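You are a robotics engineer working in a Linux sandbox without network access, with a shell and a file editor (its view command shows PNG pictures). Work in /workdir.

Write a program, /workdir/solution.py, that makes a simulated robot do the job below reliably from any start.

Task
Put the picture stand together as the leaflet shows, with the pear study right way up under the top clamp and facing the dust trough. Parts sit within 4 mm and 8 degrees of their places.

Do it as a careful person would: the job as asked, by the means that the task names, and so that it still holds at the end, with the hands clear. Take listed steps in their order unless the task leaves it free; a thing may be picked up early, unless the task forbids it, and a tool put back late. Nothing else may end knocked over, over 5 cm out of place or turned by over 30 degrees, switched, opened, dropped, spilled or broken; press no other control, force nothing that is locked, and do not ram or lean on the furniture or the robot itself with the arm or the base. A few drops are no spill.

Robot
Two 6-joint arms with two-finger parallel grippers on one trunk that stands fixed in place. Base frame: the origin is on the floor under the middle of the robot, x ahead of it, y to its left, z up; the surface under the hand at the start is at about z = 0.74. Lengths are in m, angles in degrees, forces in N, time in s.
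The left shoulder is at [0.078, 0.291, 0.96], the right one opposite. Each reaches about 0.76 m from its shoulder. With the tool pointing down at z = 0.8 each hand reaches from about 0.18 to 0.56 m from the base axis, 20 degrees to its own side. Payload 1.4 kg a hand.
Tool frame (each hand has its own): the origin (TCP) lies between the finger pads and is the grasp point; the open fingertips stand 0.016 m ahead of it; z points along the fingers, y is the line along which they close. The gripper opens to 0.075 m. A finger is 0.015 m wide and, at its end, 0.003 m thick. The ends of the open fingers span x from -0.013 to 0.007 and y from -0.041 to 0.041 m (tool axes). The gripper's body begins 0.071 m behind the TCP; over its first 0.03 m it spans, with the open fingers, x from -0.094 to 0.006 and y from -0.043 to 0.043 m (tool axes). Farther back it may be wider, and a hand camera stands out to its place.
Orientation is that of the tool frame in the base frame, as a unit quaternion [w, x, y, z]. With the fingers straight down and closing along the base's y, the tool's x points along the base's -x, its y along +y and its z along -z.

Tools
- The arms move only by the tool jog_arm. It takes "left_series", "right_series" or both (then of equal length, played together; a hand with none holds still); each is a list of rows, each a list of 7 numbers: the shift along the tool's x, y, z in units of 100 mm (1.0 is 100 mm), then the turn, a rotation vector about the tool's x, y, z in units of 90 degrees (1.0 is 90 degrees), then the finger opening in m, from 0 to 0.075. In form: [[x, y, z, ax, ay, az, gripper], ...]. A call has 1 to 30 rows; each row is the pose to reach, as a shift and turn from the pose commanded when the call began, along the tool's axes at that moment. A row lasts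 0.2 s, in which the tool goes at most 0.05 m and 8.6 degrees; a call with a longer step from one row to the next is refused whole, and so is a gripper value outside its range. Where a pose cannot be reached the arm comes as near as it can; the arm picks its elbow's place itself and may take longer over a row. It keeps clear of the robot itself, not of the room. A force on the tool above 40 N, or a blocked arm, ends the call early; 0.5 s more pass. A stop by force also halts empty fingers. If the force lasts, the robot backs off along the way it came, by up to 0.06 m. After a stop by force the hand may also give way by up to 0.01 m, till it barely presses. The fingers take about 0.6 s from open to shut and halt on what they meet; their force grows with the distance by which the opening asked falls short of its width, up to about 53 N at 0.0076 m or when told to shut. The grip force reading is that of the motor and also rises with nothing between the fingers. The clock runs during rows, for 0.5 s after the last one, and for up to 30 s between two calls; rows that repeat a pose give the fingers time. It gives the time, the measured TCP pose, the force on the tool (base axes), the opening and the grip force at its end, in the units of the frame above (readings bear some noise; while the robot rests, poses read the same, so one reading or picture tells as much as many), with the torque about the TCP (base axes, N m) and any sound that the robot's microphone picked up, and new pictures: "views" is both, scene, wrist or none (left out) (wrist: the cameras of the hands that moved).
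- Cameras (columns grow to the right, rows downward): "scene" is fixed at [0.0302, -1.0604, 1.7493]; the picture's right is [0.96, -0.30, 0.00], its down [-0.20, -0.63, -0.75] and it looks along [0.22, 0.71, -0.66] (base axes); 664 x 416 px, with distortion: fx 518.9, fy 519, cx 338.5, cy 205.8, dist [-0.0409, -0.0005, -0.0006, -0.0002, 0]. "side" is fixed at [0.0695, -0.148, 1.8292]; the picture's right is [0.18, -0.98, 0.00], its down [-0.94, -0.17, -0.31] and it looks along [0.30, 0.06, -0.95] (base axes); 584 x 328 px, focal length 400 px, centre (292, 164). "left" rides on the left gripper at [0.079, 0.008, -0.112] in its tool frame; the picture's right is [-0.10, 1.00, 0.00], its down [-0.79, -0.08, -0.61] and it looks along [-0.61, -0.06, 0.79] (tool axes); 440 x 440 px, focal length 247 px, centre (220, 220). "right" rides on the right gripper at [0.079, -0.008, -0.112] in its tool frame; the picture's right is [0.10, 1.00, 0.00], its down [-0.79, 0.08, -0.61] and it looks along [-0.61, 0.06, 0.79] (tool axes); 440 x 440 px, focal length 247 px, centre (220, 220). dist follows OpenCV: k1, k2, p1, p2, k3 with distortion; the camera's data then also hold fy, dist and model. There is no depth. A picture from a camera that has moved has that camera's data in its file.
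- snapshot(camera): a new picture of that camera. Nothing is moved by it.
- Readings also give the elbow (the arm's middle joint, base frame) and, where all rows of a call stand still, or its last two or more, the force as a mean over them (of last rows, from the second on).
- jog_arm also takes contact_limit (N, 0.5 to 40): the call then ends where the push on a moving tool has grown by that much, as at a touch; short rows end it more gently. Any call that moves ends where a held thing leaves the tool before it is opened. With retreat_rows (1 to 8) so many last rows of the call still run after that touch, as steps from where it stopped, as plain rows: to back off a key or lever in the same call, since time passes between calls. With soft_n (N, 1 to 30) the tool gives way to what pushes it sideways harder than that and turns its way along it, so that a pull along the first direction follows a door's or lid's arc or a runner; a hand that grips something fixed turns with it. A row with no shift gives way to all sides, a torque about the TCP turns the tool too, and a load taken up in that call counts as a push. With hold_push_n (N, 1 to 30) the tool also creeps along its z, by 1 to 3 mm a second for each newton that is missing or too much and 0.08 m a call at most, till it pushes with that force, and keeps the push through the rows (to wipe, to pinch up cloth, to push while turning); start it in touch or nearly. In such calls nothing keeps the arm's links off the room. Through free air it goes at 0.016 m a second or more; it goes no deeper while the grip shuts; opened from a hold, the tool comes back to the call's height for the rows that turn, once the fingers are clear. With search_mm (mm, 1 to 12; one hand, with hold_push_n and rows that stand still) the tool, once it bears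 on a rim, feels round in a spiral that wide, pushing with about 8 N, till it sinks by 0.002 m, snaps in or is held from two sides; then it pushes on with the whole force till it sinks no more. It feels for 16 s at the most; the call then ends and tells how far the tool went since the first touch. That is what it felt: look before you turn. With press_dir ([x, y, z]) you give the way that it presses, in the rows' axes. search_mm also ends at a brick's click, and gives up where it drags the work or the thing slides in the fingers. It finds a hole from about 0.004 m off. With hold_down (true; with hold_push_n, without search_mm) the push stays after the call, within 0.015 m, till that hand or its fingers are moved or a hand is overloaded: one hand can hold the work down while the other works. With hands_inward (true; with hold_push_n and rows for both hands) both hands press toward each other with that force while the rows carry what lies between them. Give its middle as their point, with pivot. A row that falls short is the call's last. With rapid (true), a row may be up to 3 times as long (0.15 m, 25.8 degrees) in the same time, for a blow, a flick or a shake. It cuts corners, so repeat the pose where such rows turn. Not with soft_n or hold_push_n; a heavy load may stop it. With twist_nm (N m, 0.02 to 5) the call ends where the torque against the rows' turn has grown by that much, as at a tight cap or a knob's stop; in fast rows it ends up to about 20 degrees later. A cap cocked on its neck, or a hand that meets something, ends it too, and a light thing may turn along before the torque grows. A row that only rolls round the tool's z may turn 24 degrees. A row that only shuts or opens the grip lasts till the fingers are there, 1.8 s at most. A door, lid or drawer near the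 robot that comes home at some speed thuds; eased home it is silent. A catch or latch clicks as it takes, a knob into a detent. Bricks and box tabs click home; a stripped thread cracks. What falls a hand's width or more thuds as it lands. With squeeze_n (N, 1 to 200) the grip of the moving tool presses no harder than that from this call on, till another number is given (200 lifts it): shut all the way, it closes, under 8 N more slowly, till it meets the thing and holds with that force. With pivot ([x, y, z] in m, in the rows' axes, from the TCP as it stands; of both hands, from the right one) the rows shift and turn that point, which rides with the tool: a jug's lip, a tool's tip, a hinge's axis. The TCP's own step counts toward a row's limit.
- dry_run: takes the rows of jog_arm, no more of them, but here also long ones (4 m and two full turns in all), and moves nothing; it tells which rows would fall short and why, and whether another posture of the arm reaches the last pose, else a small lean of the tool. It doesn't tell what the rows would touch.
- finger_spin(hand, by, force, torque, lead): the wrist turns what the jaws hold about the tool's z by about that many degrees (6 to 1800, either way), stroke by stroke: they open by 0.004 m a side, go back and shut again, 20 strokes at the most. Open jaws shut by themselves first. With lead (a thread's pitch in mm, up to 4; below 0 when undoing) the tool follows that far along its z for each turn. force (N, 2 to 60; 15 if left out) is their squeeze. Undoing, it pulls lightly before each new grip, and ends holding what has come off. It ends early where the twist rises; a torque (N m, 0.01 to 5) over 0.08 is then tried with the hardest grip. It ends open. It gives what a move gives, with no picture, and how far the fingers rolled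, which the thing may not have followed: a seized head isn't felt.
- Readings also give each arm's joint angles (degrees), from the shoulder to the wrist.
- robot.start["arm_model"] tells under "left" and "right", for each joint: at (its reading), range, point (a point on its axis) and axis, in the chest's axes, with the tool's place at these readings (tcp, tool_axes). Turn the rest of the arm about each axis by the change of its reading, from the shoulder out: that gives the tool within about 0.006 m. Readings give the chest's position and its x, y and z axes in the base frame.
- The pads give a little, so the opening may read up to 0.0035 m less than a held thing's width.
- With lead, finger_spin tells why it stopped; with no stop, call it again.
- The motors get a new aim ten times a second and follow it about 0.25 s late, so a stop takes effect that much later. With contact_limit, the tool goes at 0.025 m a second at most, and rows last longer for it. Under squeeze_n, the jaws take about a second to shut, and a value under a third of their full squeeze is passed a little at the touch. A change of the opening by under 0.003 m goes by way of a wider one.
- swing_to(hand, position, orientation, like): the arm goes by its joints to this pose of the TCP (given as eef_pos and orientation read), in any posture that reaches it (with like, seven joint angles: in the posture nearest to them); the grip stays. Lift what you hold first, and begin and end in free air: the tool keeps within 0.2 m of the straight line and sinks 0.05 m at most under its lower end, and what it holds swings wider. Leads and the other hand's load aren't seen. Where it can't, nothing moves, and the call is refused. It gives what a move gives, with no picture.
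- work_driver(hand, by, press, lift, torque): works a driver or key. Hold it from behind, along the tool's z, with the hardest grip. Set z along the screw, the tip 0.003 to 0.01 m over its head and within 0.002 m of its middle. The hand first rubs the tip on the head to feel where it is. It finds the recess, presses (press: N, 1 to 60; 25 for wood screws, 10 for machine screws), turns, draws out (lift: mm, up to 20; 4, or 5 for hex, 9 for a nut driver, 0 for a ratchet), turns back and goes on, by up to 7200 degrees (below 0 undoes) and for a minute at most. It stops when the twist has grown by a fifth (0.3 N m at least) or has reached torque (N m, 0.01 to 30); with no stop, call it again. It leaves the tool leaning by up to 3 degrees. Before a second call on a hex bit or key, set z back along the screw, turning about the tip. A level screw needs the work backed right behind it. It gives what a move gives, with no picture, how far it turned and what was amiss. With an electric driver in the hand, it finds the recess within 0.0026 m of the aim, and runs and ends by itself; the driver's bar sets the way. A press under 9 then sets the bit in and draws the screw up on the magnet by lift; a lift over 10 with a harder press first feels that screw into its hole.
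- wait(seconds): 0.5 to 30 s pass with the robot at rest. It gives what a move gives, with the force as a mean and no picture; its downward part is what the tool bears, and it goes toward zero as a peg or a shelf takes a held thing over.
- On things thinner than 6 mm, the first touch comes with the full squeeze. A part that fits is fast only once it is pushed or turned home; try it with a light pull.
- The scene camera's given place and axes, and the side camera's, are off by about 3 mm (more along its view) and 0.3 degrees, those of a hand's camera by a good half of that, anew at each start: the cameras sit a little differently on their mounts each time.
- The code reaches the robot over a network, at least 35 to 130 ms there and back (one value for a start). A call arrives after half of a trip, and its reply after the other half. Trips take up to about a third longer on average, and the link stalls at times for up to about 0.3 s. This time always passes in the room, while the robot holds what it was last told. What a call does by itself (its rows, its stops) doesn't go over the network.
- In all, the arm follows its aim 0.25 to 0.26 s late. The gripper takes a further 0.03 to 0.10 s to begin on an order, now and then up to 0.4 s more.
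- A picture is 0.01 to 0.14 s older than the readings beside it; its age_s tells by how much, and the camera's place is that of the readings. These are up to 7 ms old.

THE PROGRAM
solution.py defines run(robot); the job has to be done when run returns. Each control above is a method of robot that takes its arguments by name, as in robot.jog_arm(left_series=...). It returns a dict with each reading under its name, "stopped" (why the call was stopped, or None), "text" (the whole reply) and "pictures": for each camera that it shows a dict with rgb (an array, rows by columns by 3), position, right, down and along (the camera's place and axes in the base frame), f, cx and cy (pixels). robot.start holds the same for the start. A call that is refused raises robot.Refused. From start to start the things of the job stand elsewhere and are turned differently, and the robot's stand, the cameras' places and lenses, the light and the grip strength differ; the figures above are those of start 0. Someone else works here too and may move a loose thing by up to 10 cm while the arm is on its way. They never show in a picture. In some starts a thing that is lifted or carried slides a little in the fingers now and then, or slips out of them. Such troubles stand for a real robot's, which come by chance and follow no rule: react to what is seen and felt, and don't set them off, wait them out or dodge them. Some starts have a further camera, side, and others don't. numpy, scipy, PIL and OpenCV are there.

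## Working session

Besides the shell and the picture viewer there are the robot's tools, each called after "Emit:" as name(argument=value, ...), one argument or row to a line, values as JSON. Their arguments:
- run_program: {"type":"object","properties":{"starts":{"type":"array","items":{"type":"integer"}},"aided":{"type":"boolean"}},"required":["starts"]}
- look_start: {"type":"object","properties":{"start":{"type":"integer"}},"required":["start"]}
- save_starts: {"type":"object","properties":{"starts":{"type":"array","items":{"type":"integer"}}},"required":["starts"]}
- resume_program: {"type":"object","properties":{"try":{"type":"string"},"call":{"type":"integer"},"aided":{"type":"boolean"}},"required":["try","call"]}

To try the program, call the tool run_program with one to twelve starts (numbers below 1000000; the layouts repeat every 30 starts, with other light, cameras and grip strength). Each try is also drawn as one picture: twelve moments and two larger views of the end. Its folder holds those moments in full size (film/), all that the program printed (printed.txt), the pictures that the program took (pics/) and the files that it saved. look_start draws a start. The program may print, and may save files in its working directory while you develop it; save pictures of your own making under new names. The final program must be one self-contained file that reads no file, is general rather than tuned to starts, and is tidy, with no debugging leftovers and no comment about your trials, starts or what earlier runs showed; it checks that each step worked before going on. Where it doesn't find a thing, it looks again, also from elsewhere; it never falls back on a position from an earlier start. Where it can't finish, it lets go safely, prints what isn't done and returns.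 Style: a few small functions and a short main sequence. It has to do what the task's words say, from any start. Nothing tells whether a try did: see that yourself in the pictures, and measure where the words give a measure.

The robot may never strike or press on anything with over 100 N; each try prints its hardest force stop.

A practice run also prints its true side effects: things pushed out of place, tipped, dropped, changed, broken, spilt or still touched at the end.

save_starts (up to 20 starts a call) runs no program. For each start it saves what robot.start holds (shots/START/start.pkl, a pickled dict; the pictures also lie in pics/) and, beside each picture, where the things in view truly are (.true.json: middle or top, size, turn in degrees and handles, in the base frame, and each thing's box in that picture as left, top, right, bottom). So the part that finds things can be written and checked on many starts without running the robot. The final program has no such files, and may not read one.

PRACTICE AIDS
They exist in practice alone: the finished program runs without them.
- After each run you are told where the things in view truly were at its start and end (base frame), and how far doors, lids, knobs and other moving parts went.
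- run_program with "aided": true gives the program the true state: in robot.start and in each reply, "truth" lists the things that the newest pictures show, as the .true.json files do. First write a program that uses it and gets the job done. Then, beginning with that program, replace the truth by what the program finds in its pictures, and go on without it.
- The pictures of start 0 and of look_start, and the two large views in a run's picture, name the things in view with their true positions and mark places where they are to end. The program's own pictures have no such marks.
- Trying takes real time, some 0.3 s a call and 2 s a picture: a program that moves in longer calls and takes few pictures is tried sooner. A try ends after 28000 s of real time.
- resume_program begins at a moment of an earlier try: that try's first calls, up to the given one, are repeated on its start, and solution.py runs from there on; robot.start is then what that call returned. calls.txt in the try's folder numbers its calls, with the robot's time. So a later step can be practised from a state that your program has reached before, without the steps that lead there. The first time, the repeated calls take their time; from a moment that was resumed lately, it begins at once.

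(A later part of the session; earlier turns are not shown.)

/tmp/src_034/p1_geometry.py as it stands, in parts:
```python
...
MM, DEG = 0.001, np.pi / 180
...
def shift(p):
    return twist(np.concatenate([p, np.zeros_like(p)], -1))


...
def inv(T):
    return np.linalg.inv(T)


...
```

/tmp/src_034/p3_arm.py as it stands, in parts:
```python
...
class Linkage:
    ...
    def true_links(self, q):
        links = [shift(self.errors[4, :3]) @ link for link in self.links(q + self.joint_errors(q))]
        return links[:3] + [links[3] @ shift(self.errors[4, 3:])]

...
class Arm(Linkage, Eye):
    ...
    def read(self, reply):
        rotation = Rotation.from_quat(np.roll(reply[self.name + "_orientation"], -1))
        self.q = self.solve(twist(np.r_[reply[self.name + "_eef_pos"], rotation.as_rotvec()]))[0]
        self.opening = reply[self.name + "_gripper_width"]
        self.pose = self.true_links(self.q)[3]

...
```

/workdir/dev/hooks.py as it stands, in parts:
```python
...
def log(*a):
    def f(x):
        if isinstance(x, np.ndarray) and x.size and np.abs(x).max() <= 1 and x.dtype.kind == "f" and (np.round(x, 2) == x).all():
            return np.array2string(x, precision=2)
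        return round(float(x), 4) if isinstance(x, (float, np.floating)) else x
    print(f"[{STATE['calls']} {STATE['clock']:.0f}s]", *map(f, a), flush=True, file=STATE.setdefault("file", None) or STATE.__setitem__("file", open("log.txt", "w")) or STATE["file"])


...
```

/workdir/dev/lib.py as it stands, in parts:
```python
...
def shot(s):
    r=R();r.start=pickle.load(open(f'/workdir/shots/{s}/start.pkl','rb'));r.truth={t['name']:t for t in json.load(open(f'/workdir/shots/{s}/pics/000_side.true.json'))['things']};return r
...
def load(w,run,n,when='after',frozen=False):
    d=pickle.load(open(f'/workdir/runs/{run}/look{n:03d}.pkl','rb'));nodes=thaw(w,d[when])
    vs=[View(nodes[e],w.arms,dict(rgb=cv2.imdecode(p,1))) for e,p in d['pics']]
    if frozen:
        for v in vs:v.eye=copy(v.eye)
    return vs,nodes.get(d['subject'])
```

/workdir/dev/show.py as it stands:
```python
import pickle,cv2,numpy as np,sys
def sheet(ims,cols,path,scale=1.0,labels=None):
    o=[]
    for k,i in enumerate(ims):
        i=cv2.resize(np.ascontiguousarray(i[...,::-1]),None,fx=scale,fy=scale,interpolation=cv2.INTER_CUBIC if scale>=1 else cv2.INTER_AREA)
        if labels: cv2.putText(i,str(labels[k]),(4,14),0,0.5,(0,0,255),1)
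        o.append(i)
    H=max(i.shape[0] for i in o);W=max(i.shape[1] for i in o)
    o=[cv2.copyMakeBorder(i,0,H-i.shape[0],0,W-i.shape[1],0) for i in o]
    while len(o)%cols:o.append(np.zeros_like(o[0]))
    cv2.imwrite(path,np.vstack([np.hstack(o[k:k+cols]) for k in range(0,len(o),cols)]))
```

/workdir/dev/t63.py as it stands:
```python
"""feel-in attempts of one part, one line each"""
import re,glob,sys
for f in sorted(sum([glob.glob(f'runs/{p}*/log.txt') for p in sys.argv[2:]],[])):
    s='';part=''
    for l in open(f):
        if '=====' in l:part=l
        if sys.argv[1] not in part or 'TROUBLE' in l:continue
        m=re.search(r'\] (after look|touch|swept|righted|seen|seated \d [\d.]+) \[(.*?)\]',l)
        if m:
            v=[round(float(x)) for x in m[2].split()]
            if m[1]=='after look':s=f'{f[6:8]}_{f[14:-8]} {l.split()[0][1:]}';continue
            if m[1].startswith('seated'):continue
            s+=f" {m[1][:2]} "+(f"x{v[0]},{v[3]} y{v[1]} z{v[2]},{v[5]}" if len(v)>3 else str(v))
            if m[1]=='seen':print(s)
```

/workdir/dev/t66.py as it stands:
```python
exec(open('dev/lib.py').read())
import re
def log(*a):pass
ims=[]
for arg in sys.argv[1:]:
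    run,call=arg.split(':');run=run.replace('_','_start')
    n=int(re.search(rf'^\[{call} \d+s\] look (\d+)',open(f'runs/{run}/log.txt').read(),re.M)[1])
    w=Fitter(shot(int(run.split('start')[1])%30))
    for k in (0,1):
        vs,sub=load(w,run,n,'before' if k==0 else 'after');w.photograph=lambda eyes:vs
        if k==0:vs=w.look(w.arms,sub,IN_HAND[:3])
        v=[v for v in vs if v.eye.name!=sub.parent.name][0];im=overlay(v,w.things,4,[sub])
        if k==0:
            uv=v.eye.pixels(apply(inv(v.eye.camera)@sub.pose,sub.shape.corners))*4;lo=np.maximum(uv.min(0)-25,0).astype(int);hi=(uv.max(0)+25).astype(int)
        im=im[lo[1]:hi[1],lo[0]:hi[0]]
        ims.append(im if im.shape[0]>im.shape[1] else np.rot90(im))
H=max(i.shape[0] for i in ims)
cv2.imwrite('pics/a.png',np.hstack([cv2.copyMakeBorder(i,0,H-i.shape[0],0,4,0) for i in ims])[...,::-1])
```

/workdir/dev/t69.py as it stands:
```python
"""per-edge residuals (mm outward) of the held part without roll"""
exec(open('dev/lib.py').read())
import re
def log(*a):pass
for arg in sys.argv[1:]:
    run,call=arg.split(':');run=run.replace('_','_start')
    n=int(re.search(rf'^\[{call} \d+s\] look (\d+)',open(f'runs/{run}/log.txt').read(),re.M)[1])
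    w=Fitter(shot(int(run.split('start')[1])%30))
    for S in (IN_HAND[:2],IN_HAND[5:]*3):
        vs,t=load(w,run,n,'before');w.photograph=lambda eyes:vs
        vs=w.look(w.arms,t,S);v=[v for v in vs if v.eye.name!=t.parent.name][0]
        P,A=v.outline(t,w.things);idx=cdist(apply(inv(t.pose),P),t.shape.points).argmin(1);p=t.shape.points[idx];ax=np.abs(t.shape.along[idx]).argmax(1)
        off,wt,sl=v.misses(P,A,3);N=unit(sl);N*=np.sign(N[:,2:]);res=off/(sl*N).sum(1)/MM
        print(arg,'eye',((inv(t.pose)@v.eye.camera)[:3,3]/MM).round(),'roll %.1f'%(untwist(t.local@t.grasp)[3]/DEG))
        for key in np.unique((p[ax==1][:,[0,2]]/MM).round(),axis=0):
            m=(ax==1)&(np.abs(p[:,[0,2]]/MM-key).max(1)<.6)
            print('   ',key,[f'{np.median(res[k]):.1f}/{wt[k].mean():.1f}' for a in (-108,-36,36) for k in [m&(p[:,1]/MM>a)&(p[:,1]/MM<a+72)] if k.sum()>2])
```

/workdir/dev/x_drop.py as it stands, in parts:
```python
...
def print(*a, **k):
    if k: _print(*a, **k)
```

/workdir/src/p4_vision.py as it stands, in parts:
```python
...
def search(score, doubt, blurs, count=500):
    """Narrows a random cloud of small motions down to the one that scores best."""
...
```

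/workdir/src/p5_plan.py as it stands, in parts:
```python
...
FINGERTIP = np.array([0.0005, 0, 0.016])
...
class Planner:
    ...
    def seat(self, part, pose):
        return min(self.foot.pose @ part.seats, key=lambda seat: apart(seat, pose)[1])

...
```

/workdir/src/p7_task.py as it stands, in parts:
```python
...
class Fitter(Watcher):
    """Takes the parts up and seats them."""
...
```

```bash
cd /workdir; ./py dev/t63.py study 037 | awk '{print $1,$2,$7,$8,$9,$10,$11,$12,$13,$14,$15,$16,$17,$18}'
```

```text
37_110 631 sw x0,0 y2 z9,0 ri x-3,-3 y-12 z0,-8 se x0,-1 y-12 z1,-8
37_110 649 sw x-3,-2 y0 z7,-3 ri x-2,-1 y-12 z0,-8 se x0,0 y-10 z0,-8
37_110 667 sw x-2,-2 y3 z4,-5 ri x-1,-1 y-3 z-2,-6 se x0,-1 y-1 z-2,-5
37_110 691 sw x-2,-3 y2 z1,-7 ri x-3,-2 y-3 z-6,-10 se x0,-1 y-2 z-6,-10
37_111 546 sw x-5,-5 y-1 z4,-6 ri x-2,-3 y-4 z-7,-10 se x0,-1 y-3 z-8,-10
37_111 568 sw x-4,-5 y0 z6,-5 ri x-2,-4 y-5 z-7,-10 se x1,-1 y-3 z-7,-10
37_111 586 sw x-4,-4 y0 z6,-4 ri x-2,-4 y-5 z-8,-11 se x0,-1 y-4 z-8,-11
37_111 606 sw x-9,-10 y5 z4,-3 ri x-1,-2 y-2 z-3,-4 se x1,0 y1 z-2,-2
37_111 634 sw x-4,-4 y1 z4,-5 ri x-2,-4 y-5 z-8,-12 se x1,-1 y-4 z-8,-12
37_112 740 sw x-3,-4 y1 z4,-6 ri x-2,-2 y-4 z-6,-10 se x0,0 y-2 z-6,-9
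37_112 762 sw x-2,-3 y-1 z4,-7 ri x-1,-2 y-3 z-7,-10 se x1,-1 y0 z-9,-8
37_112 784 sw x-3,-4 y2 z5,-4 ri x-1,-2 y-4 z-2,-6 se x1,-1 y9 z-11,1
37_112 808 sw x-2,-2 y-1 z6,-3 ri x-1,0 y-4 z-3,-4 se x1,1 y-8 z8,-2
37_112 838 sw x-4,-4 y3 z5,-2 ri x-1,-2 y-2 z0,-3 se x1,-1 y2 z-6,-4
37_112 914 sw x-4,-4 y-2 z4,-7 ri x-1,-1 y-4 z-1,-5 se x-1,0 y-4 z0,-6
37_112 938 sw x-3,-3 y-2 z2,-10 ri x-2,-1 y-7 z-2,-6 se x0,0 y-7 z0,-6
37_112 958 sw x-3,-3 y2 z2,-7 ri x-2,-2 y-5 z-6,-10 se x0,-1 y-2 z-6,-9
37_113 862 sw x-4,-5 y-1 z4,-8 ri x-1,-2 y-6 z-1,-7 se x0,-1 y-4 z0,-5
37_113 886 sw x-4,-4 y2 z2,-6 ri x-1,-2 y-5 z-8,-11 se x0,-2 y-1 z-8,-10
37_113 906 sw x-4,-4 y2 z8,-1 ri x-1,-2 y-7 z1,-6 se x1,-1 y-5 z1,-6
37_113 926 sw x-3,-3 y-1 z8,-3 ri x-1,-2 y-5 z0,-6 se x0,-1 y-4 z0,-6
37_113 946 sw x-4,-4 y-1 z4,-7 ri x-2,-2 y-5 z-1,-5 se x0,-1 y-4 z0,-4
37_113 970 sw x-4,-4 y1 z1,-9 ri x-1,-2 y-4 z-7,-10 se x0,-2 y-2 z-8,-10
37_114 547 sw x-4,-4 y2 z3,-5 ri x-3,-4 y-3 z-8,-11 se x0,-1 y-2 z-6,-10
37_114 565 sw x-3,-3 y1 z2,-8 ri x-2,-2 y-3 z-7,-9 se x0,-1 y-2 z-6,-10
37_114 587 sw x-3,-3 y0 z4,-7 ri x-2,-3 y-3 z-7,-10 se x0,-2 y-2 z-8,-10
37_114 617 sw x-3,-3 y1 z3,-6 ri x-1,-2 y-4 z-7,-10 se x1,-2 y-2 z-6,-10
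37_115 595 sw x-4,-4 y0 z2,-9 ri x-2,-3 y-5 z-2,-8 se x0,0 y-5 z-1,-8
37_115 623 sw x-4,-4 y-2 z3,-8 ri x-1,-2 y-6 z-3,-8 se x0,0 y-4 z-2,-7
37_115 649 sw x-3,-3 y-2 z3,-8 ri x0,-1 y-8 z-2,-8 se x1,0 y-7 z-1,-7
37_115 671 sw x-3,-3 y-2 z4,-8 ri x-1,-2 y-6 z-2,-7 se x0,0 y-5 z-1,-7
37_115 701 sw x-3,-4 y3 z0,-8 ri x-1,-2 y-1 z-3,-6 se x1,-1 y1 z-2,-4
37_115 725 sw x-4,-4 y3 z2,-7 ri x-1,-2 y0 z-9,-9 se x0,-1 y2 z-8,-9
37_116 578 sw x-3,-4 y-1 z4,-8 ri x-1,-2 y-5 z-2,-6 se x0,-1 y-4 z-3,-6
37_116 602 sw x-2,-3 y-4 z4,-8 ri x0,-1 y-7 z-3,-8 se x1,-1 y-8 z-1,-9
37_116 632 sw x-3,-4 y0 z2,-9 ri x-1,-1 y-6 z-4,-9 se x0,-1 y-4 z-4,-9
37_116 662 sw x1,0 y6 z6,0 ri x4,4 y-2 z0,0 se x5,4 y1 z2,2
37_116 691 sw x-2,-3 y-1 z5,-6 ri x-1,-1 y-4 z-1,-5 se x-1,-2 y-1 z-3,-4
37_116 721 sw x-3,-4 y2 z4,-5 ri x-2,-2 y-1 z-8,-8 se x-1,-1 y2 z-10,-8
37_117 485 sw x-3,-3 y-4 z5,-7 ri x0,-1 y-8 z0,-6 se x0,-1 y-8 z-1,-6
37_117 509 sw x-2,-2 y4 z8,0 ri x0,0 y-7 z1,-5 se x0,0 y-6 z0,-5
37_117 533 sw x0,-1 y4 z9,2 ri x0,0 y-9 z1,-5 se x0,0 y-9 z0,-6
37_117 559 sw x-1,-1 y-2 z4,-7 ri x1,0 y-5 z0,-6 se x3,0 y-8 z-7,-11
37_118 503 sw x-3,-3 y-3 z4,-8 ri x-1,-1 y-5 z0,-5 se x-1,-1 y-4 z1,-5
37_118 523 sw x-2,-2 y-4 z7,-6 ri x0,0 y-7 z0,-5 se x0,0 y-6 z1,-6
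37_118 547 sw x-2,-1 y-5 z3,-10 ri x-1,0 y-6 z0,-5 se x0,0 y-5 z0,-6
37_118 571 sw x-2,-2 y-2 z4,-7 ri x0,0 y-4 z-8,-10 se x0,-1 y-2 z-8,-10
37_119 909 sw x-3,-4 y-3 z9,-3 ri x-2,-2 y-5 z6,1 se x-1,-1 y-3 z4,0
37_119 931 sw x-2,-1 y-2 z7,-4 ri x0,-1 y-4 z2,-4 se x0,-1 y-2 z1,-4
37_119 949 sw x-2,-2 y1 z4,-6 ri x0,0 y-4 z0,-6 se x0,-1 y-3 z1,-6
37_119 971 sw x-2,-2 y2 z7,-2 ri x0,0 y-4 z1,-4 se x0,-1 y-3 z0,-4
37_119 995 sw x-3,-3 y-2 z6,-5 ri x-2,-1 y-6 z-1,-8 se x0,0 y-6 z0,-7
37_119 1019 sw x-4,-4 y3 z4,-4 ri x-1,-1 y-2 z-1,-5 se x0,-1 y-3 z0,-5
37_119 1043 sw x-3,-3 y-1 z8,-2 ri x-1,-1 y-7 z1,-5 se x-1,0 y-7 z2,-4
37_119 1105 sw x-3,-3 y-4 z5,-7 ri x-1,-1 y-6 z0,-4 se x-1,-1 y-5 z2,-2
37_119 1135 sw x-3,-3 y0 z5,-5 ri x-1,-1 y-3 z0,-5 se x0,-1 y-5 z1,-7
37_119 1159 sw x-3,-4 y0 z2,-7 ri x0,-1 y-2 z-2,-6 se x0,-1 y-4 z1,-8
37_119 1185 sw x-3,-3 y-2 z5,-6 ri x-1,-1 y-6 z-1,-6 se x0,-1 y-6 z0,-7
37_119 1243 sw x-3,-3 y-3 z6,-6 ri x0,0 y-7 z-1,-7 se x0,0 y-8 z0,-6
37_119 1273 sw x-3,-4 y0 z2,-7 ri x-1,-2 y-4 z-9,-11 se x0,-1 y-5 z-6,-11
```

```bash
cd /workdir && ./py dev/t63.py trough 037 | awk '{print $1,$2,$7,$8,$9,$10,$11,$12,$13,$14,$15,$16,$17,$18}'; grep seated runs/037_start115/log.txt | sed -n 4p
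```

```text
37_110 413 sw x0,-1 y3 z-2,-5 ri x0,-1 y0 z-6,-7 se x0,-1 y0 z-6,-5
37_110 437 sw x0,-1 y2 z-1,-5 ri x0,-1 y-1 z-4,-6 se x0,-1 y0 z-6,-5
37_110 459 sw x1,0 y2 z1,-4 ri x1,-1 y0 z-6,-6 se x-1,0 y1 z-5,-5
37_111 346 sw x-1,-1 y0 z2,-5 ri x0,0 y-2 z-1,-5 se x0,0 y-3 z1,-5
37_111 372 sw x0,-1 y-1 z2,-5 ri x0,0 y-3 z0,-5 se x1,1 y-3 z0,-7
37_111 390 sw x0,-1 y0 z1,-6 ri x0,-1 y-2 z-2,-5 se x0,0 y-3 z0,-7
37_111 416 sw x-1,-1 y-3 z1,-7 ri x-1,-2 y-4 z-1,-7 se x0,-1 y-4 z0,-6
37_111 442 sw x-2,-1 y-2 z2,-6 ri x-1,-1 y-4 z-1,-6 se x-1,0 y-4 z0,-7
37_111 468 sw x-1,-2 y2 z0,-5 ri x-1,-2 y0 z-6,-7 se x0,-1 y0 z-6,-6
37_112 606 sw x0,0 y0 z0,-6 ri x0,0 y1 z-6,-7 se x1,1 y1 z-5,-7
37_112 632 sw x0,0 y0 z0,-6 ri x0,1 y1 z-7,-8 se x1,1 y1 z-6,-6
37_112 662 sw x0,0 y-2 z1,-3 ri x1,1 y0 z-4,-6 se x1,2 y1 z-3,-5
37_113 708 sw x0,0 y-2 z1,-4 ri x1,1 y0 z-6,-5 se x1,0 y0 z-5,-4
37_113 738 sw x0,0 y-3 z1,-3 ri x2,2 y1 z-5,-6 se x2,1 y0 z-6,-4
37_113 758 sw x-1,0 y-1 z-2,-7 ri x0,1 y1 z-7,-8 se x1,2 y-1 z-6,-6
37_114 417 sw x-1,-1 y0 z1,-4 ri x0,0 y2 z-4,-5 se x1,-1 y-2 z-5,-3
37_114 437 sw x-1,-1 y-2 z0,-4 ri x1,0 y1 z-4,-5 se x1,0 y-1 z-4,-4
37_114 457 sw x0,-1 y-1 z1,-4 ri x1,0 y1 z-4,-6 se x1,0 y0 z-4,-4
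37_115 396 sw x-1,-3 y3 z1,-5 ri x-2,-3 y2 z-7,-6 se x-1,-4 y7 z-9,0
37_115 423 sw x-1,-2 y4 z1,-2 ri x-1,-2 y0 z-1,-3 se x-1,-3 y2 z-2,0
37_115 446 sw x-1,-3 y3 z2,-2 ri x-2,-2 y-2 z0,-3 se x-2,-2 y-2 z-3,0
37_115 467 sw x-2,-2 y0 z0,-8 ri x-1,-2 y-2 z-2,-5 se x-1,-3 y3 z-3,0
37_115 499 sw x-2,-2 y-1 z-1,-6 ri x-1,-2 y-3 z-4,-9 se x0,0 y-5 z-4,-7
37_116 390 sw x0,-1 y-1 z1,-4 ri x0,0 y0 z-5,-6 se x0,0 y0 z-4,-5
37_116 420 sw x4,4 y-2 z2,-1 ri x3,3 y1 z1,-1 se x3,4 y2 z2,2
37_116 450 sw x0,0 y-2 z2,-1 ri x-1,0 y3 z1,-3 se x-2,0 y4 z3,-2
37_116 468 sw x-1,0 y-2 z2,-2 ri x0,0 y1 z-1,-3 se x0,0 y1 z1,-1
37_116 496 sw x0,0 y-2 z0,-5 ri x0,0 y1 z-5,-6 se x1,0 y1 z-4,-5
37_117 357 sw x-1,-1 y-2 z1,-6 ri x0,-1 y-3 z-1,-5 se x0,0 y-8 z-1,-8
37_117 379 sw x-1,-2 y0 z-1,-6 ri x-1,-2 y0 z-6,-7 se x0,-1 y-2 z-8,-7
37_117 397 sw x1,-1 y0 z1,-6 ri x0,-1 y1 z-6,-6 se x0,0 y-2 z-8,-7
37_118 357 sw x0,1 y-2 z0,-4 ri x0,0 y0 z-6,-7 se x-1,-1 y1 z-5,-4
37_118 387 sw x-1,0 y-1 z0,-5 ri x-1,0 y1 z-4,-6 se x1,0 y1 z-3,-2
37_118 413 sw x0,-1 y-2 z-1,-4 ri x-1,0 y0 z-5,-6 se x0,1 y1 z-6,-6
37_119 568 sw x0,-2 y2 z1,-4 ri x-1,-2 y0 z0,-4 se x-1,-2 y0 z3,-1
37_119 590 sw x-1,-2 y2 z0,-4 ri x0,-1 y2 z-2,-3 se x-1,0 y2 z-2,-2
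37_119 612 sw x-1,-2 y2 z-1,-4 ri x-1,-1 y2 z-2,-3 se x0,0 y1 z-2,-1
37_119 638 sw x0,-1 y2 z1,-3 ri x-2,-2 y0 z-2,-4 se x-1,-2 y-2 z-1,-5
37_119 668 sw x-1,-2 y3 z-2,-5 ri x0,-1 y1 z-4,-5 se x0,0 y1 z-2,-1
37_119 692 sw x-2,-1 y3 z-2,-4 ri x-1,0 y2 z-4,-3 se x0,0 y2 z-3,0
37_119 829 sw x-2,-2 y1 z-1,-5 ri x-1,-2 y-1 z-6,-7 se x-1,-1 y0 z-7,-4
[533 672s] seated 1 0.83 [ 0.2 -2.1  1.5 -1.8  1.6  0.1] foot [20.2 -0.5 -0.1 -0.4  0.1  0.1]
```

```bash
cd /workdir && cat > dev/t72.py <<'E'
import re,glob,sys,collections,numpy as np
np.set_printoptions(precision=1,suppress=True)
out=collections.defaultdict(list)
for f in sorted(sum([glob.glob(f'runs/{p}*/log.txt') for p in sys.argv[1:]],[])):
    for l in open(f):
        if '=====' in l:part=re.search(r'= (.*) state',l)[1].split()[-1]
        if m:=re.search(r'seated (\d) ([\d.]+) \[(.*?)\]',l):
            if m[1]=='0':print(f[5:-8],part,l[:90])
            else:out[part].append([float(m[2])*10]+[float(x) for x in m[3].split()])
for k,v in out.items():print(k,len(v),np.min(v,0),np.max(v,0),np.sort(np.abs(v)[:,4])[-3:])
E
./py dev/t72.py 037; grep -B4 "TROUBLE" runs/037_start113/log.txt | grep -v orient| cut -c1-140
```

```text
037_start110 study [727 939s] seated 0 0.82 [ 3.6 -1.8 -1.1  0.1  3.7  0.3] foot [20.0 -0.2 -0.8 -0.3 -0.2 -0
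037_start112 study [866 1204s] seated 0 0.76 [-3.2 -0.1  0.0 -1.1 -3.4  0.1] foot [20.6 -0.1 -1.1 -0.1 -0.4  
037_start113 study [998 1188s] seated 0 0.79 [ 3.3 -0.7  0.6  0.2  3.3  0.1] foot [20.3 -1.1 -1.2  0.1  0.1  
037_start115 study [759 901s] seated 0 0.82 [-3.0 -0.9 -0.3 -0.4 -3.2  0.2] foot [20.2 -0.2 -1.4  0.2 -0.7  0
upright 20 [ 7.7 -0.6 -0.2 -0.4 -0.3 -0.3 -1. ] [9.2 0.2 0.7 3.4 0.2 0.2 1.1] [0.2 0.2 0.3]
ledge 9 [ 7.8 -0.7 -0.3  0.4 -0.2 -2.2 -0.6] [8.4 0.2 1.2 1.2 0.3 0.  0.5] [0.1 0.2 0.3]
trough 10 [ 7.3 -1.  -2.1 -0.8 -1.8 -2.3 -0.5] [8.7 2.  1.1 1.7 0.1 2.1 0.4] [0.2 0.4 1.8]
study 10 [ 8.  -0.1 -1.4 -1.4 -0.4 -0.1  0. ] [ 9.3  0.4  0.4 -0.2  0.3  0.8  0.3] [0.3 0.3 0.4]
clamp 10 [ 5.6 -1.1 -0.2 -0.7 -0.3  3.4 -0.2] [8.4 0.8 0.9 1.4 0.2 5.1 0.4] [0.2 0.3 0.3]
[332 453s] in hand [-2.1  1.2 -0.6 -0.3 -2.1  0.2] 0.0494
[332 453s] facing 92
[332 453s] presence ledge 0.68
[332 453s] seen [-7.1  0.2  2.5 -0.3  0.0 -3.8] [-2.1  0.7 -2.3]
[332 453s] TROUBLE a straight move is out of reach
--
[464 612s] in hand [ 0.1  1.5 -0.1 -0.4 -0.1  0.4] 0.0496
[464 612s] facing 73
[464 612s] presence ledge 0.69
[464 612s] seen [-18.0  -0.9  13.2  -3.3  -1.9   0.6] [-4.2  0.9 -5.1]
[464 612s] TROUBLE a straight move is out of reach
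--
[604 750s] match [(45, 0.61), (44, 0.62), (46, 0.62), (45, 0.62), (46, 0.62), (67, 0.7)]
[604 750s] look 58 ['left', 'right'] ('ledge', [0.47, 0.69])
[608 753s] TROUBLE a straight move is out of reach
```

```bash
cd /workdir && cat > dev/t73.py <<'E'
"""fingertip path around the release of the study, in the seat's frame"""
exec(open('dev/lib.py').read())
import re
def log(*a):pass
for run in sys.argv[1:]:
    L=open(f'runs/{run}/log.txt').read();mv=pickle.load(open(f'runs/{run}/moves.pkl','rb'));w=Fitter(shot(int(run.split('start')[1])%30));part=''
    for l in L.splitlines():
        if '=====' in l:part=l
        if m:=re.search(r'look (\d+)',l):n=int(m[1])
        if 'study' not in part:continue
        if '] down' in l:c,n0=int(l.split()[0][1:]),n
        if '] seated' in l:
            load(w,run,n0);st=w.parts[4];seat=w.seat(st,st.pose);s=f"{run[9:]} {l.split()[3]} {l.split('[')[2].split()[4]}:"
            for k,name,aim,q,f,op in [m for m in mv if m[0]>=c][:5]:
                a=w.arms[name=='right'];T=inv(seat)@a.true_links(q)[3];p=(T@shift(FINGERTIP))[:3,3]/MM
                s+=f' | {p[0]:.1f} {p[1]:.0f} {p[2]:.0f} t{np.degrees(np.arcsin(T[2,1]*-np.sign(T[0,1]))):.1f}'
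            print(s)
E
./py dev/t73.py 037_start11{0,1,2,3,4,5,6,7,8,9} 035_start10{0,1,2,6}
```

```text
110 0 3.7: | 0.2 4 42 t-0.2 | -0.1 5 42 t-0.2 | -0.1 5 42 t-0.2 | -0.8 -14 77 t-0.6 | -4.3 -25 97 t-14.2
110 1 0.1: | 1.0 1 41 t-0.1 | 0.8 2 41 t-0.3 | 0.7 2 41 t-0.3 | -0.6 -16 76 t-0.7 | -4.2 -27 95 t-13.9
111 1 -0.0: | 2.1 -0 34 t-0.4 | 2.4 -0 34 t-0.5 | 2.2 -0 34 t-0.5 | 0.7 9 73 t-0.6 | -0.1 15 97 t-15.9
112 0 -3.4: | -1.3 1 40 t-2.2 | -1.6 1 40 t-2.1 | -1.8 2 40 t-2.1 | -4.3 -6 75 t-1.5 | -7.1 -10 95 t-16.7
112 1 0.8: | 1.9 3 45 t-0.3 | 1.8 4 45 t-0.3 | 1.4 4 45 t-0.3 | 1.4 -16 74 t0.1 | -0.5 -28 93 t-13.3
113 0 3.3: | 2.2 -45 32 t-0.0 | 2.6 -44 32 t-0.1 | 2.5 -44 32 t-0.1 | 1.4 -45 72 t-0.4 | -1.3 -45 96 t-15.9
113 1 0.2: | 1.3 2 44 t-0.4 | 1.8 3 45 t-0.5 | 1.6 3 44 t-0.5 | -0.0 -18 81 t-0.7 | -3.9 -31 100 t-13.9
114 1 -0.1: | -2.1 1 35 t0.0 | -2.1 1 35 t0.0 | -2.4 1 35 t0.0 | -2.4 -8 71 t0.3 | -5.0 -14 92 t-14.6
115 0 -3.2: | 1.3 2 35 t0.1 | 1.3 3 35 t0.1 | 1.3 4 35 t0.0 | 2.1 -6 75 t-0.3 | -0.9 -13 97 t-15.3
115 1 0.3: | -0.4 2 41 t-0.4 | -0.1 3 42 t-0.5 | -0.2 4 42 t-0.5 | -0.2 -16 76 t-0.8 | -3.7 -29 94 t-13.9
116 1 0.4: | -3.6 2 37 t0.1 | -3.5 3 37 t0.1 | -3.5 3 37 t0.1 | -3.4 -7 71 t0.4 | -6.8 -14 93 t-14.5
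117 1 0.4: | -0.7 2 42 t-0.6 | -0.2 2 43 t-0.7 | -0.3 2 43 t-0.7 | -1.2 -5 83 t-1.1 | -6.0 -13 104 t-15.9
118 1 0.4: | 0.5 3 44 t0.1 | 0.1 4 43 t0.1 | -0.3 4 43 t0.2 | -0.6 -17 75 t0.3 | -3.6 -30 94 t-13.1
119 1 0.2: | -1.5 3 39 t-0.2 | -1.4 3 39 t-0.2 | -2.0 4 39 t-0.2 | -3.1 -7 74 t0.2 | -6.5 -14 95 t-14.5
100 1 0.1: | 0.3 -0 33 t0.2 | -0.0 -0 33 t0.2 | -0.0 -0 33 t0.2 | -2.0 10 71 t0.1 | 15.8 170 65 t-28.8
101 1 0.0: | -1.6 -46 38 t-0.1 | -1.7 -45 39 t-0.2 | -1.6 -45 38 t-0.1 | -2.0 -45 77 t-0.1 | -85.2 106 123 t-40.2
102 1 0.5: | -1.7 2 39 t0.3 | -1.9 2 39 t0.2 | -2.1 3 39 t0.2 | -1.9 -12 90 t0.1 | 7.9 177 85 t-8.5
106 1 0.2: | 1.7 1 35 t-0.0 | 2.1 -1 35 t0.0 | 2.1 -1 35 t0.0 | 1.6 -11 70 t0.4 | -17.8 181 68 t-14.6
```

```bash
cd /workdir && W=110 X="orient|match|look [0-9]|facing|presence|grasp error" dev/l 037_start113 205 480 | cut -d']' -f2- | head -64
```

```text
 closed 0.0494 [ 0.2 -0.9 -0.3  0.1  0.1  0.0]
 in hand [-1.9  1.3  0.7 -0.2 -0.2  0.1] 0.0494
 ========= ledge state 225 real 526
 placing cost inf
 plan_handover ledge 9.4 pad[-20, 35, 0] z[0.71, -0.71, 0.0] x[0.71, 0.71, -0.0]
 in hand [-2.0  1.5  0.6 -0.1  0.1  0.0] 0.0494
 closed 0.0197 [ 0.6 -1.5 -0.5  0.6  0.0  0.3]
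 ========= ledge state 256 real 605
 placing cost inf
 plan_handover ledge 5.6 pad[0, 95, 7] z[0.0, -0.87, -0.5] x[-0.0, 0.5, -0.87]
 in hand [-0.4  0.4  1.1  1.2 -0.7  0.4] 0.0194
 closed 0.0494 [ 0.1 -1.5  0.3  0.3  0.1  0.2]
 ========= ledge state 293 real 670
 placing cost 4.0833
 in hand [-2.2  1.3 -0.4 -0.3 -2.1  0.3] 0.0494
 before look [-4.1 -0.2 10.7 -3.5 -0.2 10.7]
 in hand [-1.6  1.3 -0.7 -2.4 -0.7  0.3] 0.0494
 after look [ 2.9  2.3  4.8 -2.5  2.1  8.7] lean [-0.1  0.4  0.0]
 touch [-3.6  0.5  0.4 -2.8  0.5  1.3]
 swept [ 4.2  2.0 -3.6  4.2  2.0 -3.2]
 righted [ 0.8  1.9 -5.4  1.6  1.9 -7.2]
 in hand [-2.1  1.2 -0.6 -0.3 -2.1  0.2] 0.0494
 seen [-7.1  0.2  2.5 -0.3  0.0 -3.8] [-2.1  0.7 -2.3]
 TROUBLE a straight move is out of reach
 in hand [-2.2  1.3 -0.4 -0.5 -2.1 -0.1] 0.0494
 ========= ledge state 361 real 807
 placing cost inf
 plan_handover ledge 10.7 pad[0, 0, 2] z[-0.0, 0.26, -0.97] x[-0.0, 0.97, 0.26]
 in hand [-2.4 -0.5  0.4 -1.1 -2.0  0.1] 0.0494
 closed 0.05 [ 0.4  0.5 -0.5  0.1  0.0  0.6]
 ========= ledge state 394 real 870
 placing cost inf
 plan_handover ledge 7.8 pad[0, 95, 7] z[0.0, -0.87, -0.5] x[-0.0, 0.5, -0.87]
 in hand [ 2.1  2.3  1.4  2.2  0.4 -0.1] 0.05
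 closed 0.0496 [ 0.8 -1.4  1.1  0.2  0.2  0.2]
 ========= ledge state 427 real 953
 placing cost 4.2168
 in hand [ 0.1  1.1  0.2 -3.6  1.3  0.5] 0.0496
 before look [-3.9  0.9  1.6 -3.5  0.9  3.0]
 in hand [ 0.4  1.3  0.2 -5.7  3.2 -0.2] 0.0496
 after look [ 3.9  3.5 -6.4 -2.3  3.2  0.9] lean [-0.4  0.7  0.0]
 touch [-1.4 -1.1  1.6 -1.1 -1.1 -0.1]
 swept [ 3.5  1.8 -2.7  1.8  1.7 -1.2]
 righted [ 0.8  0.8  0.8  0.6  0.8 -1.6]
 in hand [ 0.1  1.5 -0.1 -0.4 -0.1  0.4] 0.0496
 seen [-18.0  -0.9  13.2  -3.3  -1.9   0.6] [-4.2  0.9 -5.1]
 TROUBLE a straight move is out of reach
 in hand [-0.1  1.5  1.2 -0.5 -0.0  0.1] 0.0496
```

```bash
cd /workdir && W=110 X="zzz" dev/l 037_start113 293 470 | grep -E "match|look [0-9]" | cut -c1-100 | sed -n '1,6p;$p' ; W=110 X="zzz" dev/l 037_start113 428 470 | grep -E "match|look [0-9]" | cut -c1-100; c=$(dev/l 037_start113 428 470 | grep "in hand" | sed -n 2p | cut -c2-4); ./py dev/t69.py 037_113:$c; ./py dev/t66.py 037_113:$c
```

```text
[304 429s] match [(77, 0.73), (71, 0.71), (66, 0.69), (71, 0.71), (72, 0.71), (75, 0.72)]
[304 429s] look 26 ['left', 'right'] ('ledge', [0.52, 0.72])
[315 436s] match [(83, 0.72), (83, 0.72), (83, 0.72), (83, 0.72), (83, 0.72), (93, 0.75)]
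[315 436s] look 27 ['left', 'right'] ('ledge', [0.41, 0.77])
[332 453s] match [(91, 0.74), (90, 0.74), (90, 0.74), (68, 0.67), (90, 0.74), (94, 0.75)]
[332 453s] look 28 ['left', 'right'] ('ledge', [0.48, 0.73])
[464 612s] look 40 ['left', 'right'] ('ledge', [0.43, 0.69])
[436 588s] match [(77, 0.69), (76, 0.69), (77, 0.7), (77, 0.69), (76, 0.69), (93, 0.75)]
[436 588s] look 38 ['left', 'right'] ('ledge', [0.53, 0.76])
[447 594s] match [(75, 0.69), (75, 0.69), (74, 0.69), (75, 0.69), (75, 0.69), (108, 0.76)]
[447 594s] look 39 ['left', 'right'] ('ledge', [0.7, 0.73])
[464 612s] match [(74, 0.7), (57, 0.64), (75, 0.7), (74, 0.7), (57, 0.63), (73, 0.69)]
[464 612s] look 40 ['left', 'right'] ('ledge', [0.43, 0.69])
037_113:447 eye [-244. -128.  166.] roll -0.4
    [-25. -10.] ['0.4/0.8', '0.6/0.8', '0.8/0.7']
    [-25.  10.] ['-0.0/1.0', '-0.1/1.0', '-0.2/1.0']
    [-16.  10.] ['-0.4/0.9', '-0.3/0.9', '-0.2/1.0']
    [-10.  10.] ['-1.0/0.6', '-0.7/0.7', '-0.6/0.8']
    [-0. 10.] ['0.5/0.8', '0.8/0.7']
    [18. 10.] ['0.7/0.8']
    [25. 10.] ['1.1/0.6', '1.3/0.5', '1.5/0.4']
037_113:447 eye [-253. -109.  181.] roll -3.8
    [-25. -10.] ['-0.3/0.8', '0.1/1.0', '0.6/0.8']
    [-25.  10.] ['0.1/1.0', '0.1/1.0', '0.0/1.0']
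    [-16.  10.] ['-0.2/1.0', '-0.1/1.0', '-0.1/1.0']
    [-10.  10.] ['-0.7/0.7', '-0.6/0.8', '-0.6/0.8']
    [-0. 10.] ['0.9/0.7', '0.7/0.8']
    [18. 10.] ['1.2/0.5']
    [25. 10.] ['1.4/0.4', '1.3/0.5', '1.2/0.6']
```

View /workdir/pics/a.png

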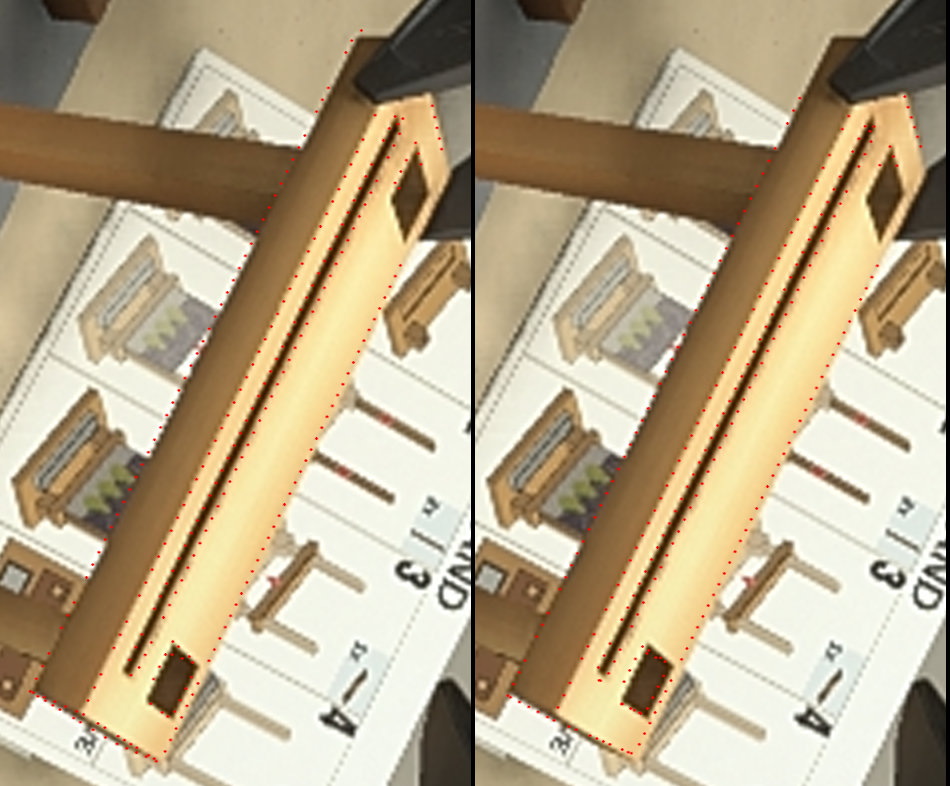

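```bash
cd /workdir && ls && wc -l src/*.py && cat build.py && cat dev/hooks.py
```

```text
build.py
dev
pics
py
runs
shots
solution.py
src
start0
   94 src/p1_geometry.py
  140 src/p2_parts.py
  274 src/p3_arm.py
  289 src/p4_vision.py
  360 src/p5_plan.py
  170 src/p6_watch.py
  323 src/p7_task.py
 1650 total
#!/usr/bin/env python3
"""build.py final | dev [last_part] | resume RUNDIR part [last_part]"""
import sys,glob,pickle,os
src=''.join(open(f).read().rstrip('\n')+'\n\n\n' for f in sorted(glob.glob('/workdir/src/p*.py'))).rstrip('\n')+'\n'
a=sys.argv[1:]
if a[0]=='final':
    src=''.join(l for l in src.splitlines(True) if not l.rstrip().endswith('# DEV'))
else:
    res=None;last=a[1] if len(a)>1 else 9
    if a[0]=='resume':
        b=open(f'/workdir/runs/{a[1]}/state{a[2]}.pkl','rb').read();st=pickle.load(open('/workdir/shots/%d/start.pkl'%(int(a[1].split('start')[1])%30),'rb'));[p.update(rgb=p['rgb'][:1,:1].copy()) for p in st['pictures'].values()];res=(b,int(a[2]),pickle.dumps(st));last=a[3] if len(a)>3 else 9
        print('resume at call',pickle.loads(b)[0])
    src+=f'\nRESUME, LAST = {res!r}, {last}\n'+open('/workdir/dev/hooks.py').read()+(open(os.environ['EXP']).read() if 'EXP' in os.environ else '')
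compile(src,'solution.py','exec');open('/workdir/solution.py','w').write(src);print(len(src.splitlines()),'lines')


# ================================================================ development hooks
import pickle, time, traceback, os, sys, types
from copy import deepcopy
np.set_printoptions(precision=1, suppress=True, linewidth=220, floatmode="fixed")
STATE = dict(n=0, calls=0, clock=0.0, pics=[], t0=time.time(), cpu0=time.process_time())


def log(*a):
    def f(x):
        if isinstance(x, np.ndarray) and x.size and np.abs(x).max() <= 1 and x.dtype.kind == "f" and (np.round(x, 2) == x).all():
            return np.array2string(x, precision=2)
        return round(float(x), 4) if isinstance(x, (float, np.floating)) else x
    print(f"[{STATE['calls']} {STATE['clock']:.0f}s]", *map(f, a), flush=True, file=STATE.setdefault("file", None) or STATE.__setitem__("file", open("log.txt", "w")) or STATE["file"])


def describe(g):
    return 'pad%s z%s x%s' % (((g @ slide(Z, PAD))[:3, 3] * 1000).round().astype(int).tolist(), g[:3, 2].round(2).tolist(), g[:3, 0].round(2).tolist())


def overlay(view, things, subject=None, scale=2):
    im = cv2.resize(view.rgb.clip(0, 255).astype(np.uint8), None, fx=scale, fy=scale, interpolation=cv2.INTER_CUBIC)
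    for t in things:
        P, _ = view.outline(t, things)
        for u in view.eye.pixels(apply(inv(view.eye.camera), P)):
            cv2.circle(im, (((u + .5) * scale - .5) * 16).round().astype(int).tolist(), 12, (255, 0, 0) if t is subject else (0, 255, 0), -1, cv2.LINE_AA, 4)
    return im


def freeze(w):
    plain = lambda o: {k: deepcopy(v) for k, v in o.__dict__.items() if k not in ("robot", "shape", "parent", "grasps", "pair")}
    nodes = w.arms + [w.scene, w.board, w.foot] + w.parts
    return {n.name: (plain(n), getattr(getattr(n, "parent", None), "name", None)) for n in nodes}


def thaw(w, state, keys=None):
    nodes = {n.name: n for n in w.arms + [w.scene, w.board, w.foot] + w.parts}
    for name, (d, parent) in state.items():
        if isinstance(nodes[name], Thing):
            nodes[name].local, nodes[name].parent, nodes[name].grasp = d["local"], nodes.get(parent), d.get("grasp")
            nodes[name].lost_at = d.get("lost_at")
        else:
            nodes[name].__dict__.update(deepcopy(d))


def keep(w, views, subject=None):
    STATE["n"] += 1
    ims = [overlay(v, w.things, subject) for v in views]
    H = max(i.shape[0] for i in ims)
    im = np.hstack([cv2.copyMakeBorder(i, 0, H - i.shape[0], 0, 0, 0) for i in ims])
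    cv2.imwrite(f"look{STATE['n']:03d}.jpg", im[..., ::-1], [cv2.IMWRITE_JPEG_QUALITY, 85])
    pics = [(v.eye.name, cv2.imencode(".png", v.rgb.clip(0, 255).round().astype(np.uint8))[1]) for v in views]
    pickle.dump(dict(before=STATE.get("before"), after=freeze(w), pics=pics, subject=subject and subject.name), open(f"look{STATE['n']:03d}.pkl", "wb"))
    log("look", STATE["n"], [v.eye.name for v in views], subject and subject.local is not None and (subject.name, [round(float(support([v], w.things, [subject])), 2) for v in views]))


class Logged:
    def __init__(self, robot):
        self.robot, self.start = robot, pickle.loads(RESUME[2]) if RESUME else robot.start
        self.Refused = robot.Refused

    def __getattr__(self, name):
        def call(**kw):
            r = getattr(self.robot, name)(**kw)
            STATE["calls"] += 1
            STATE["clock"] = r.get("clock", STATE["clock"])
            if name in ("jog_arm", "wait"): STATE["reply"] = r
            if r.get("stopped"):
                log("STOPPED", r["stopped"])
            for line in r["text"].splitlines():
                if not line.startswith(("left_", "right_", "clock", "chest", "truth", "left joints allow", "right joints allow", "stopped in")) and name not in ("snapshot", "dry_run"):
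                    log("SOUND  ", line[:300])
            return r
        return call


_send = Arm.send
def send(self, aims, **o):
    try:
        _send(self, aims, **o)
    finally:
        r = STATE["reply"]
        STATE.setdefault("moves", []).append((STATE["calls"], self.name, self.solve(self.aim)[0], self.q.copy(), np.r_[r[self.name + "_ft_force"], r[self.name + "_wrist_torque"]], self.opening))
Arm.send = send

_photograph = Watcher.photograph
def photograph(self, eyes):
    views = _photograph(self, eyes)
    STATE["before"] = freeze(self)
    return views
Watcher.photograph = photograph

_fit = Fitter.fit
def fit(self, part):
    if self.parts.index(part) <= LAST:
        return _fit(self, part)
Fitter.fit = fit

_step = Fitter.step
def step(self, part):
    log("=========", part.name, "state", STATE["calls"], "real", int(time.time() - STATE["t0"]))
    pickle.dump((STATE["calls"], freeze(self)), open(f"state{STATE['calls']}.pkl", "wb"))
    return _step(self, part)
Fitter.step = step

_recover = Fitter.recover
def recover(self, part):
    STATE["troubles"] = STATE.get("troubles", 0) + 1
    pickle.dump((STATE["calls"], freeze(self)), open(f"state{STATE['calls']}.pkl", "wb"))
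    assert STATE["troubles"] < 5, "too many troubles"
    try:
        return _recover(self, part)
    except Trouble as e:
        log("TROUBLE in recover", e); raise
Fitter.recover = recover

_survey = Watcher.survey
def survey(self):
    if not RESUME:
        return _survey(self)
    STATE["calls"], state = pickle.loads(RESUME[0])
    thaw(self, state)
Watcher.survey = survey

_run = run
def run(robot):
    try:
        _run(Logged(robot))
    except Exception:
        log(traceback.format_exc()[-1500:]); print('CRASH', traceback.format_exc()[-120:])
    log("end rss", __import__("resource").getrusage(0).ru_maxrss // 1000, "cpu", time.process_time() - STATE["cpu0"], "real", time.time() - STATE["t0"])
    pickle.dump(STATE.get("moves"), open("moves.pkl", "wb"))
```

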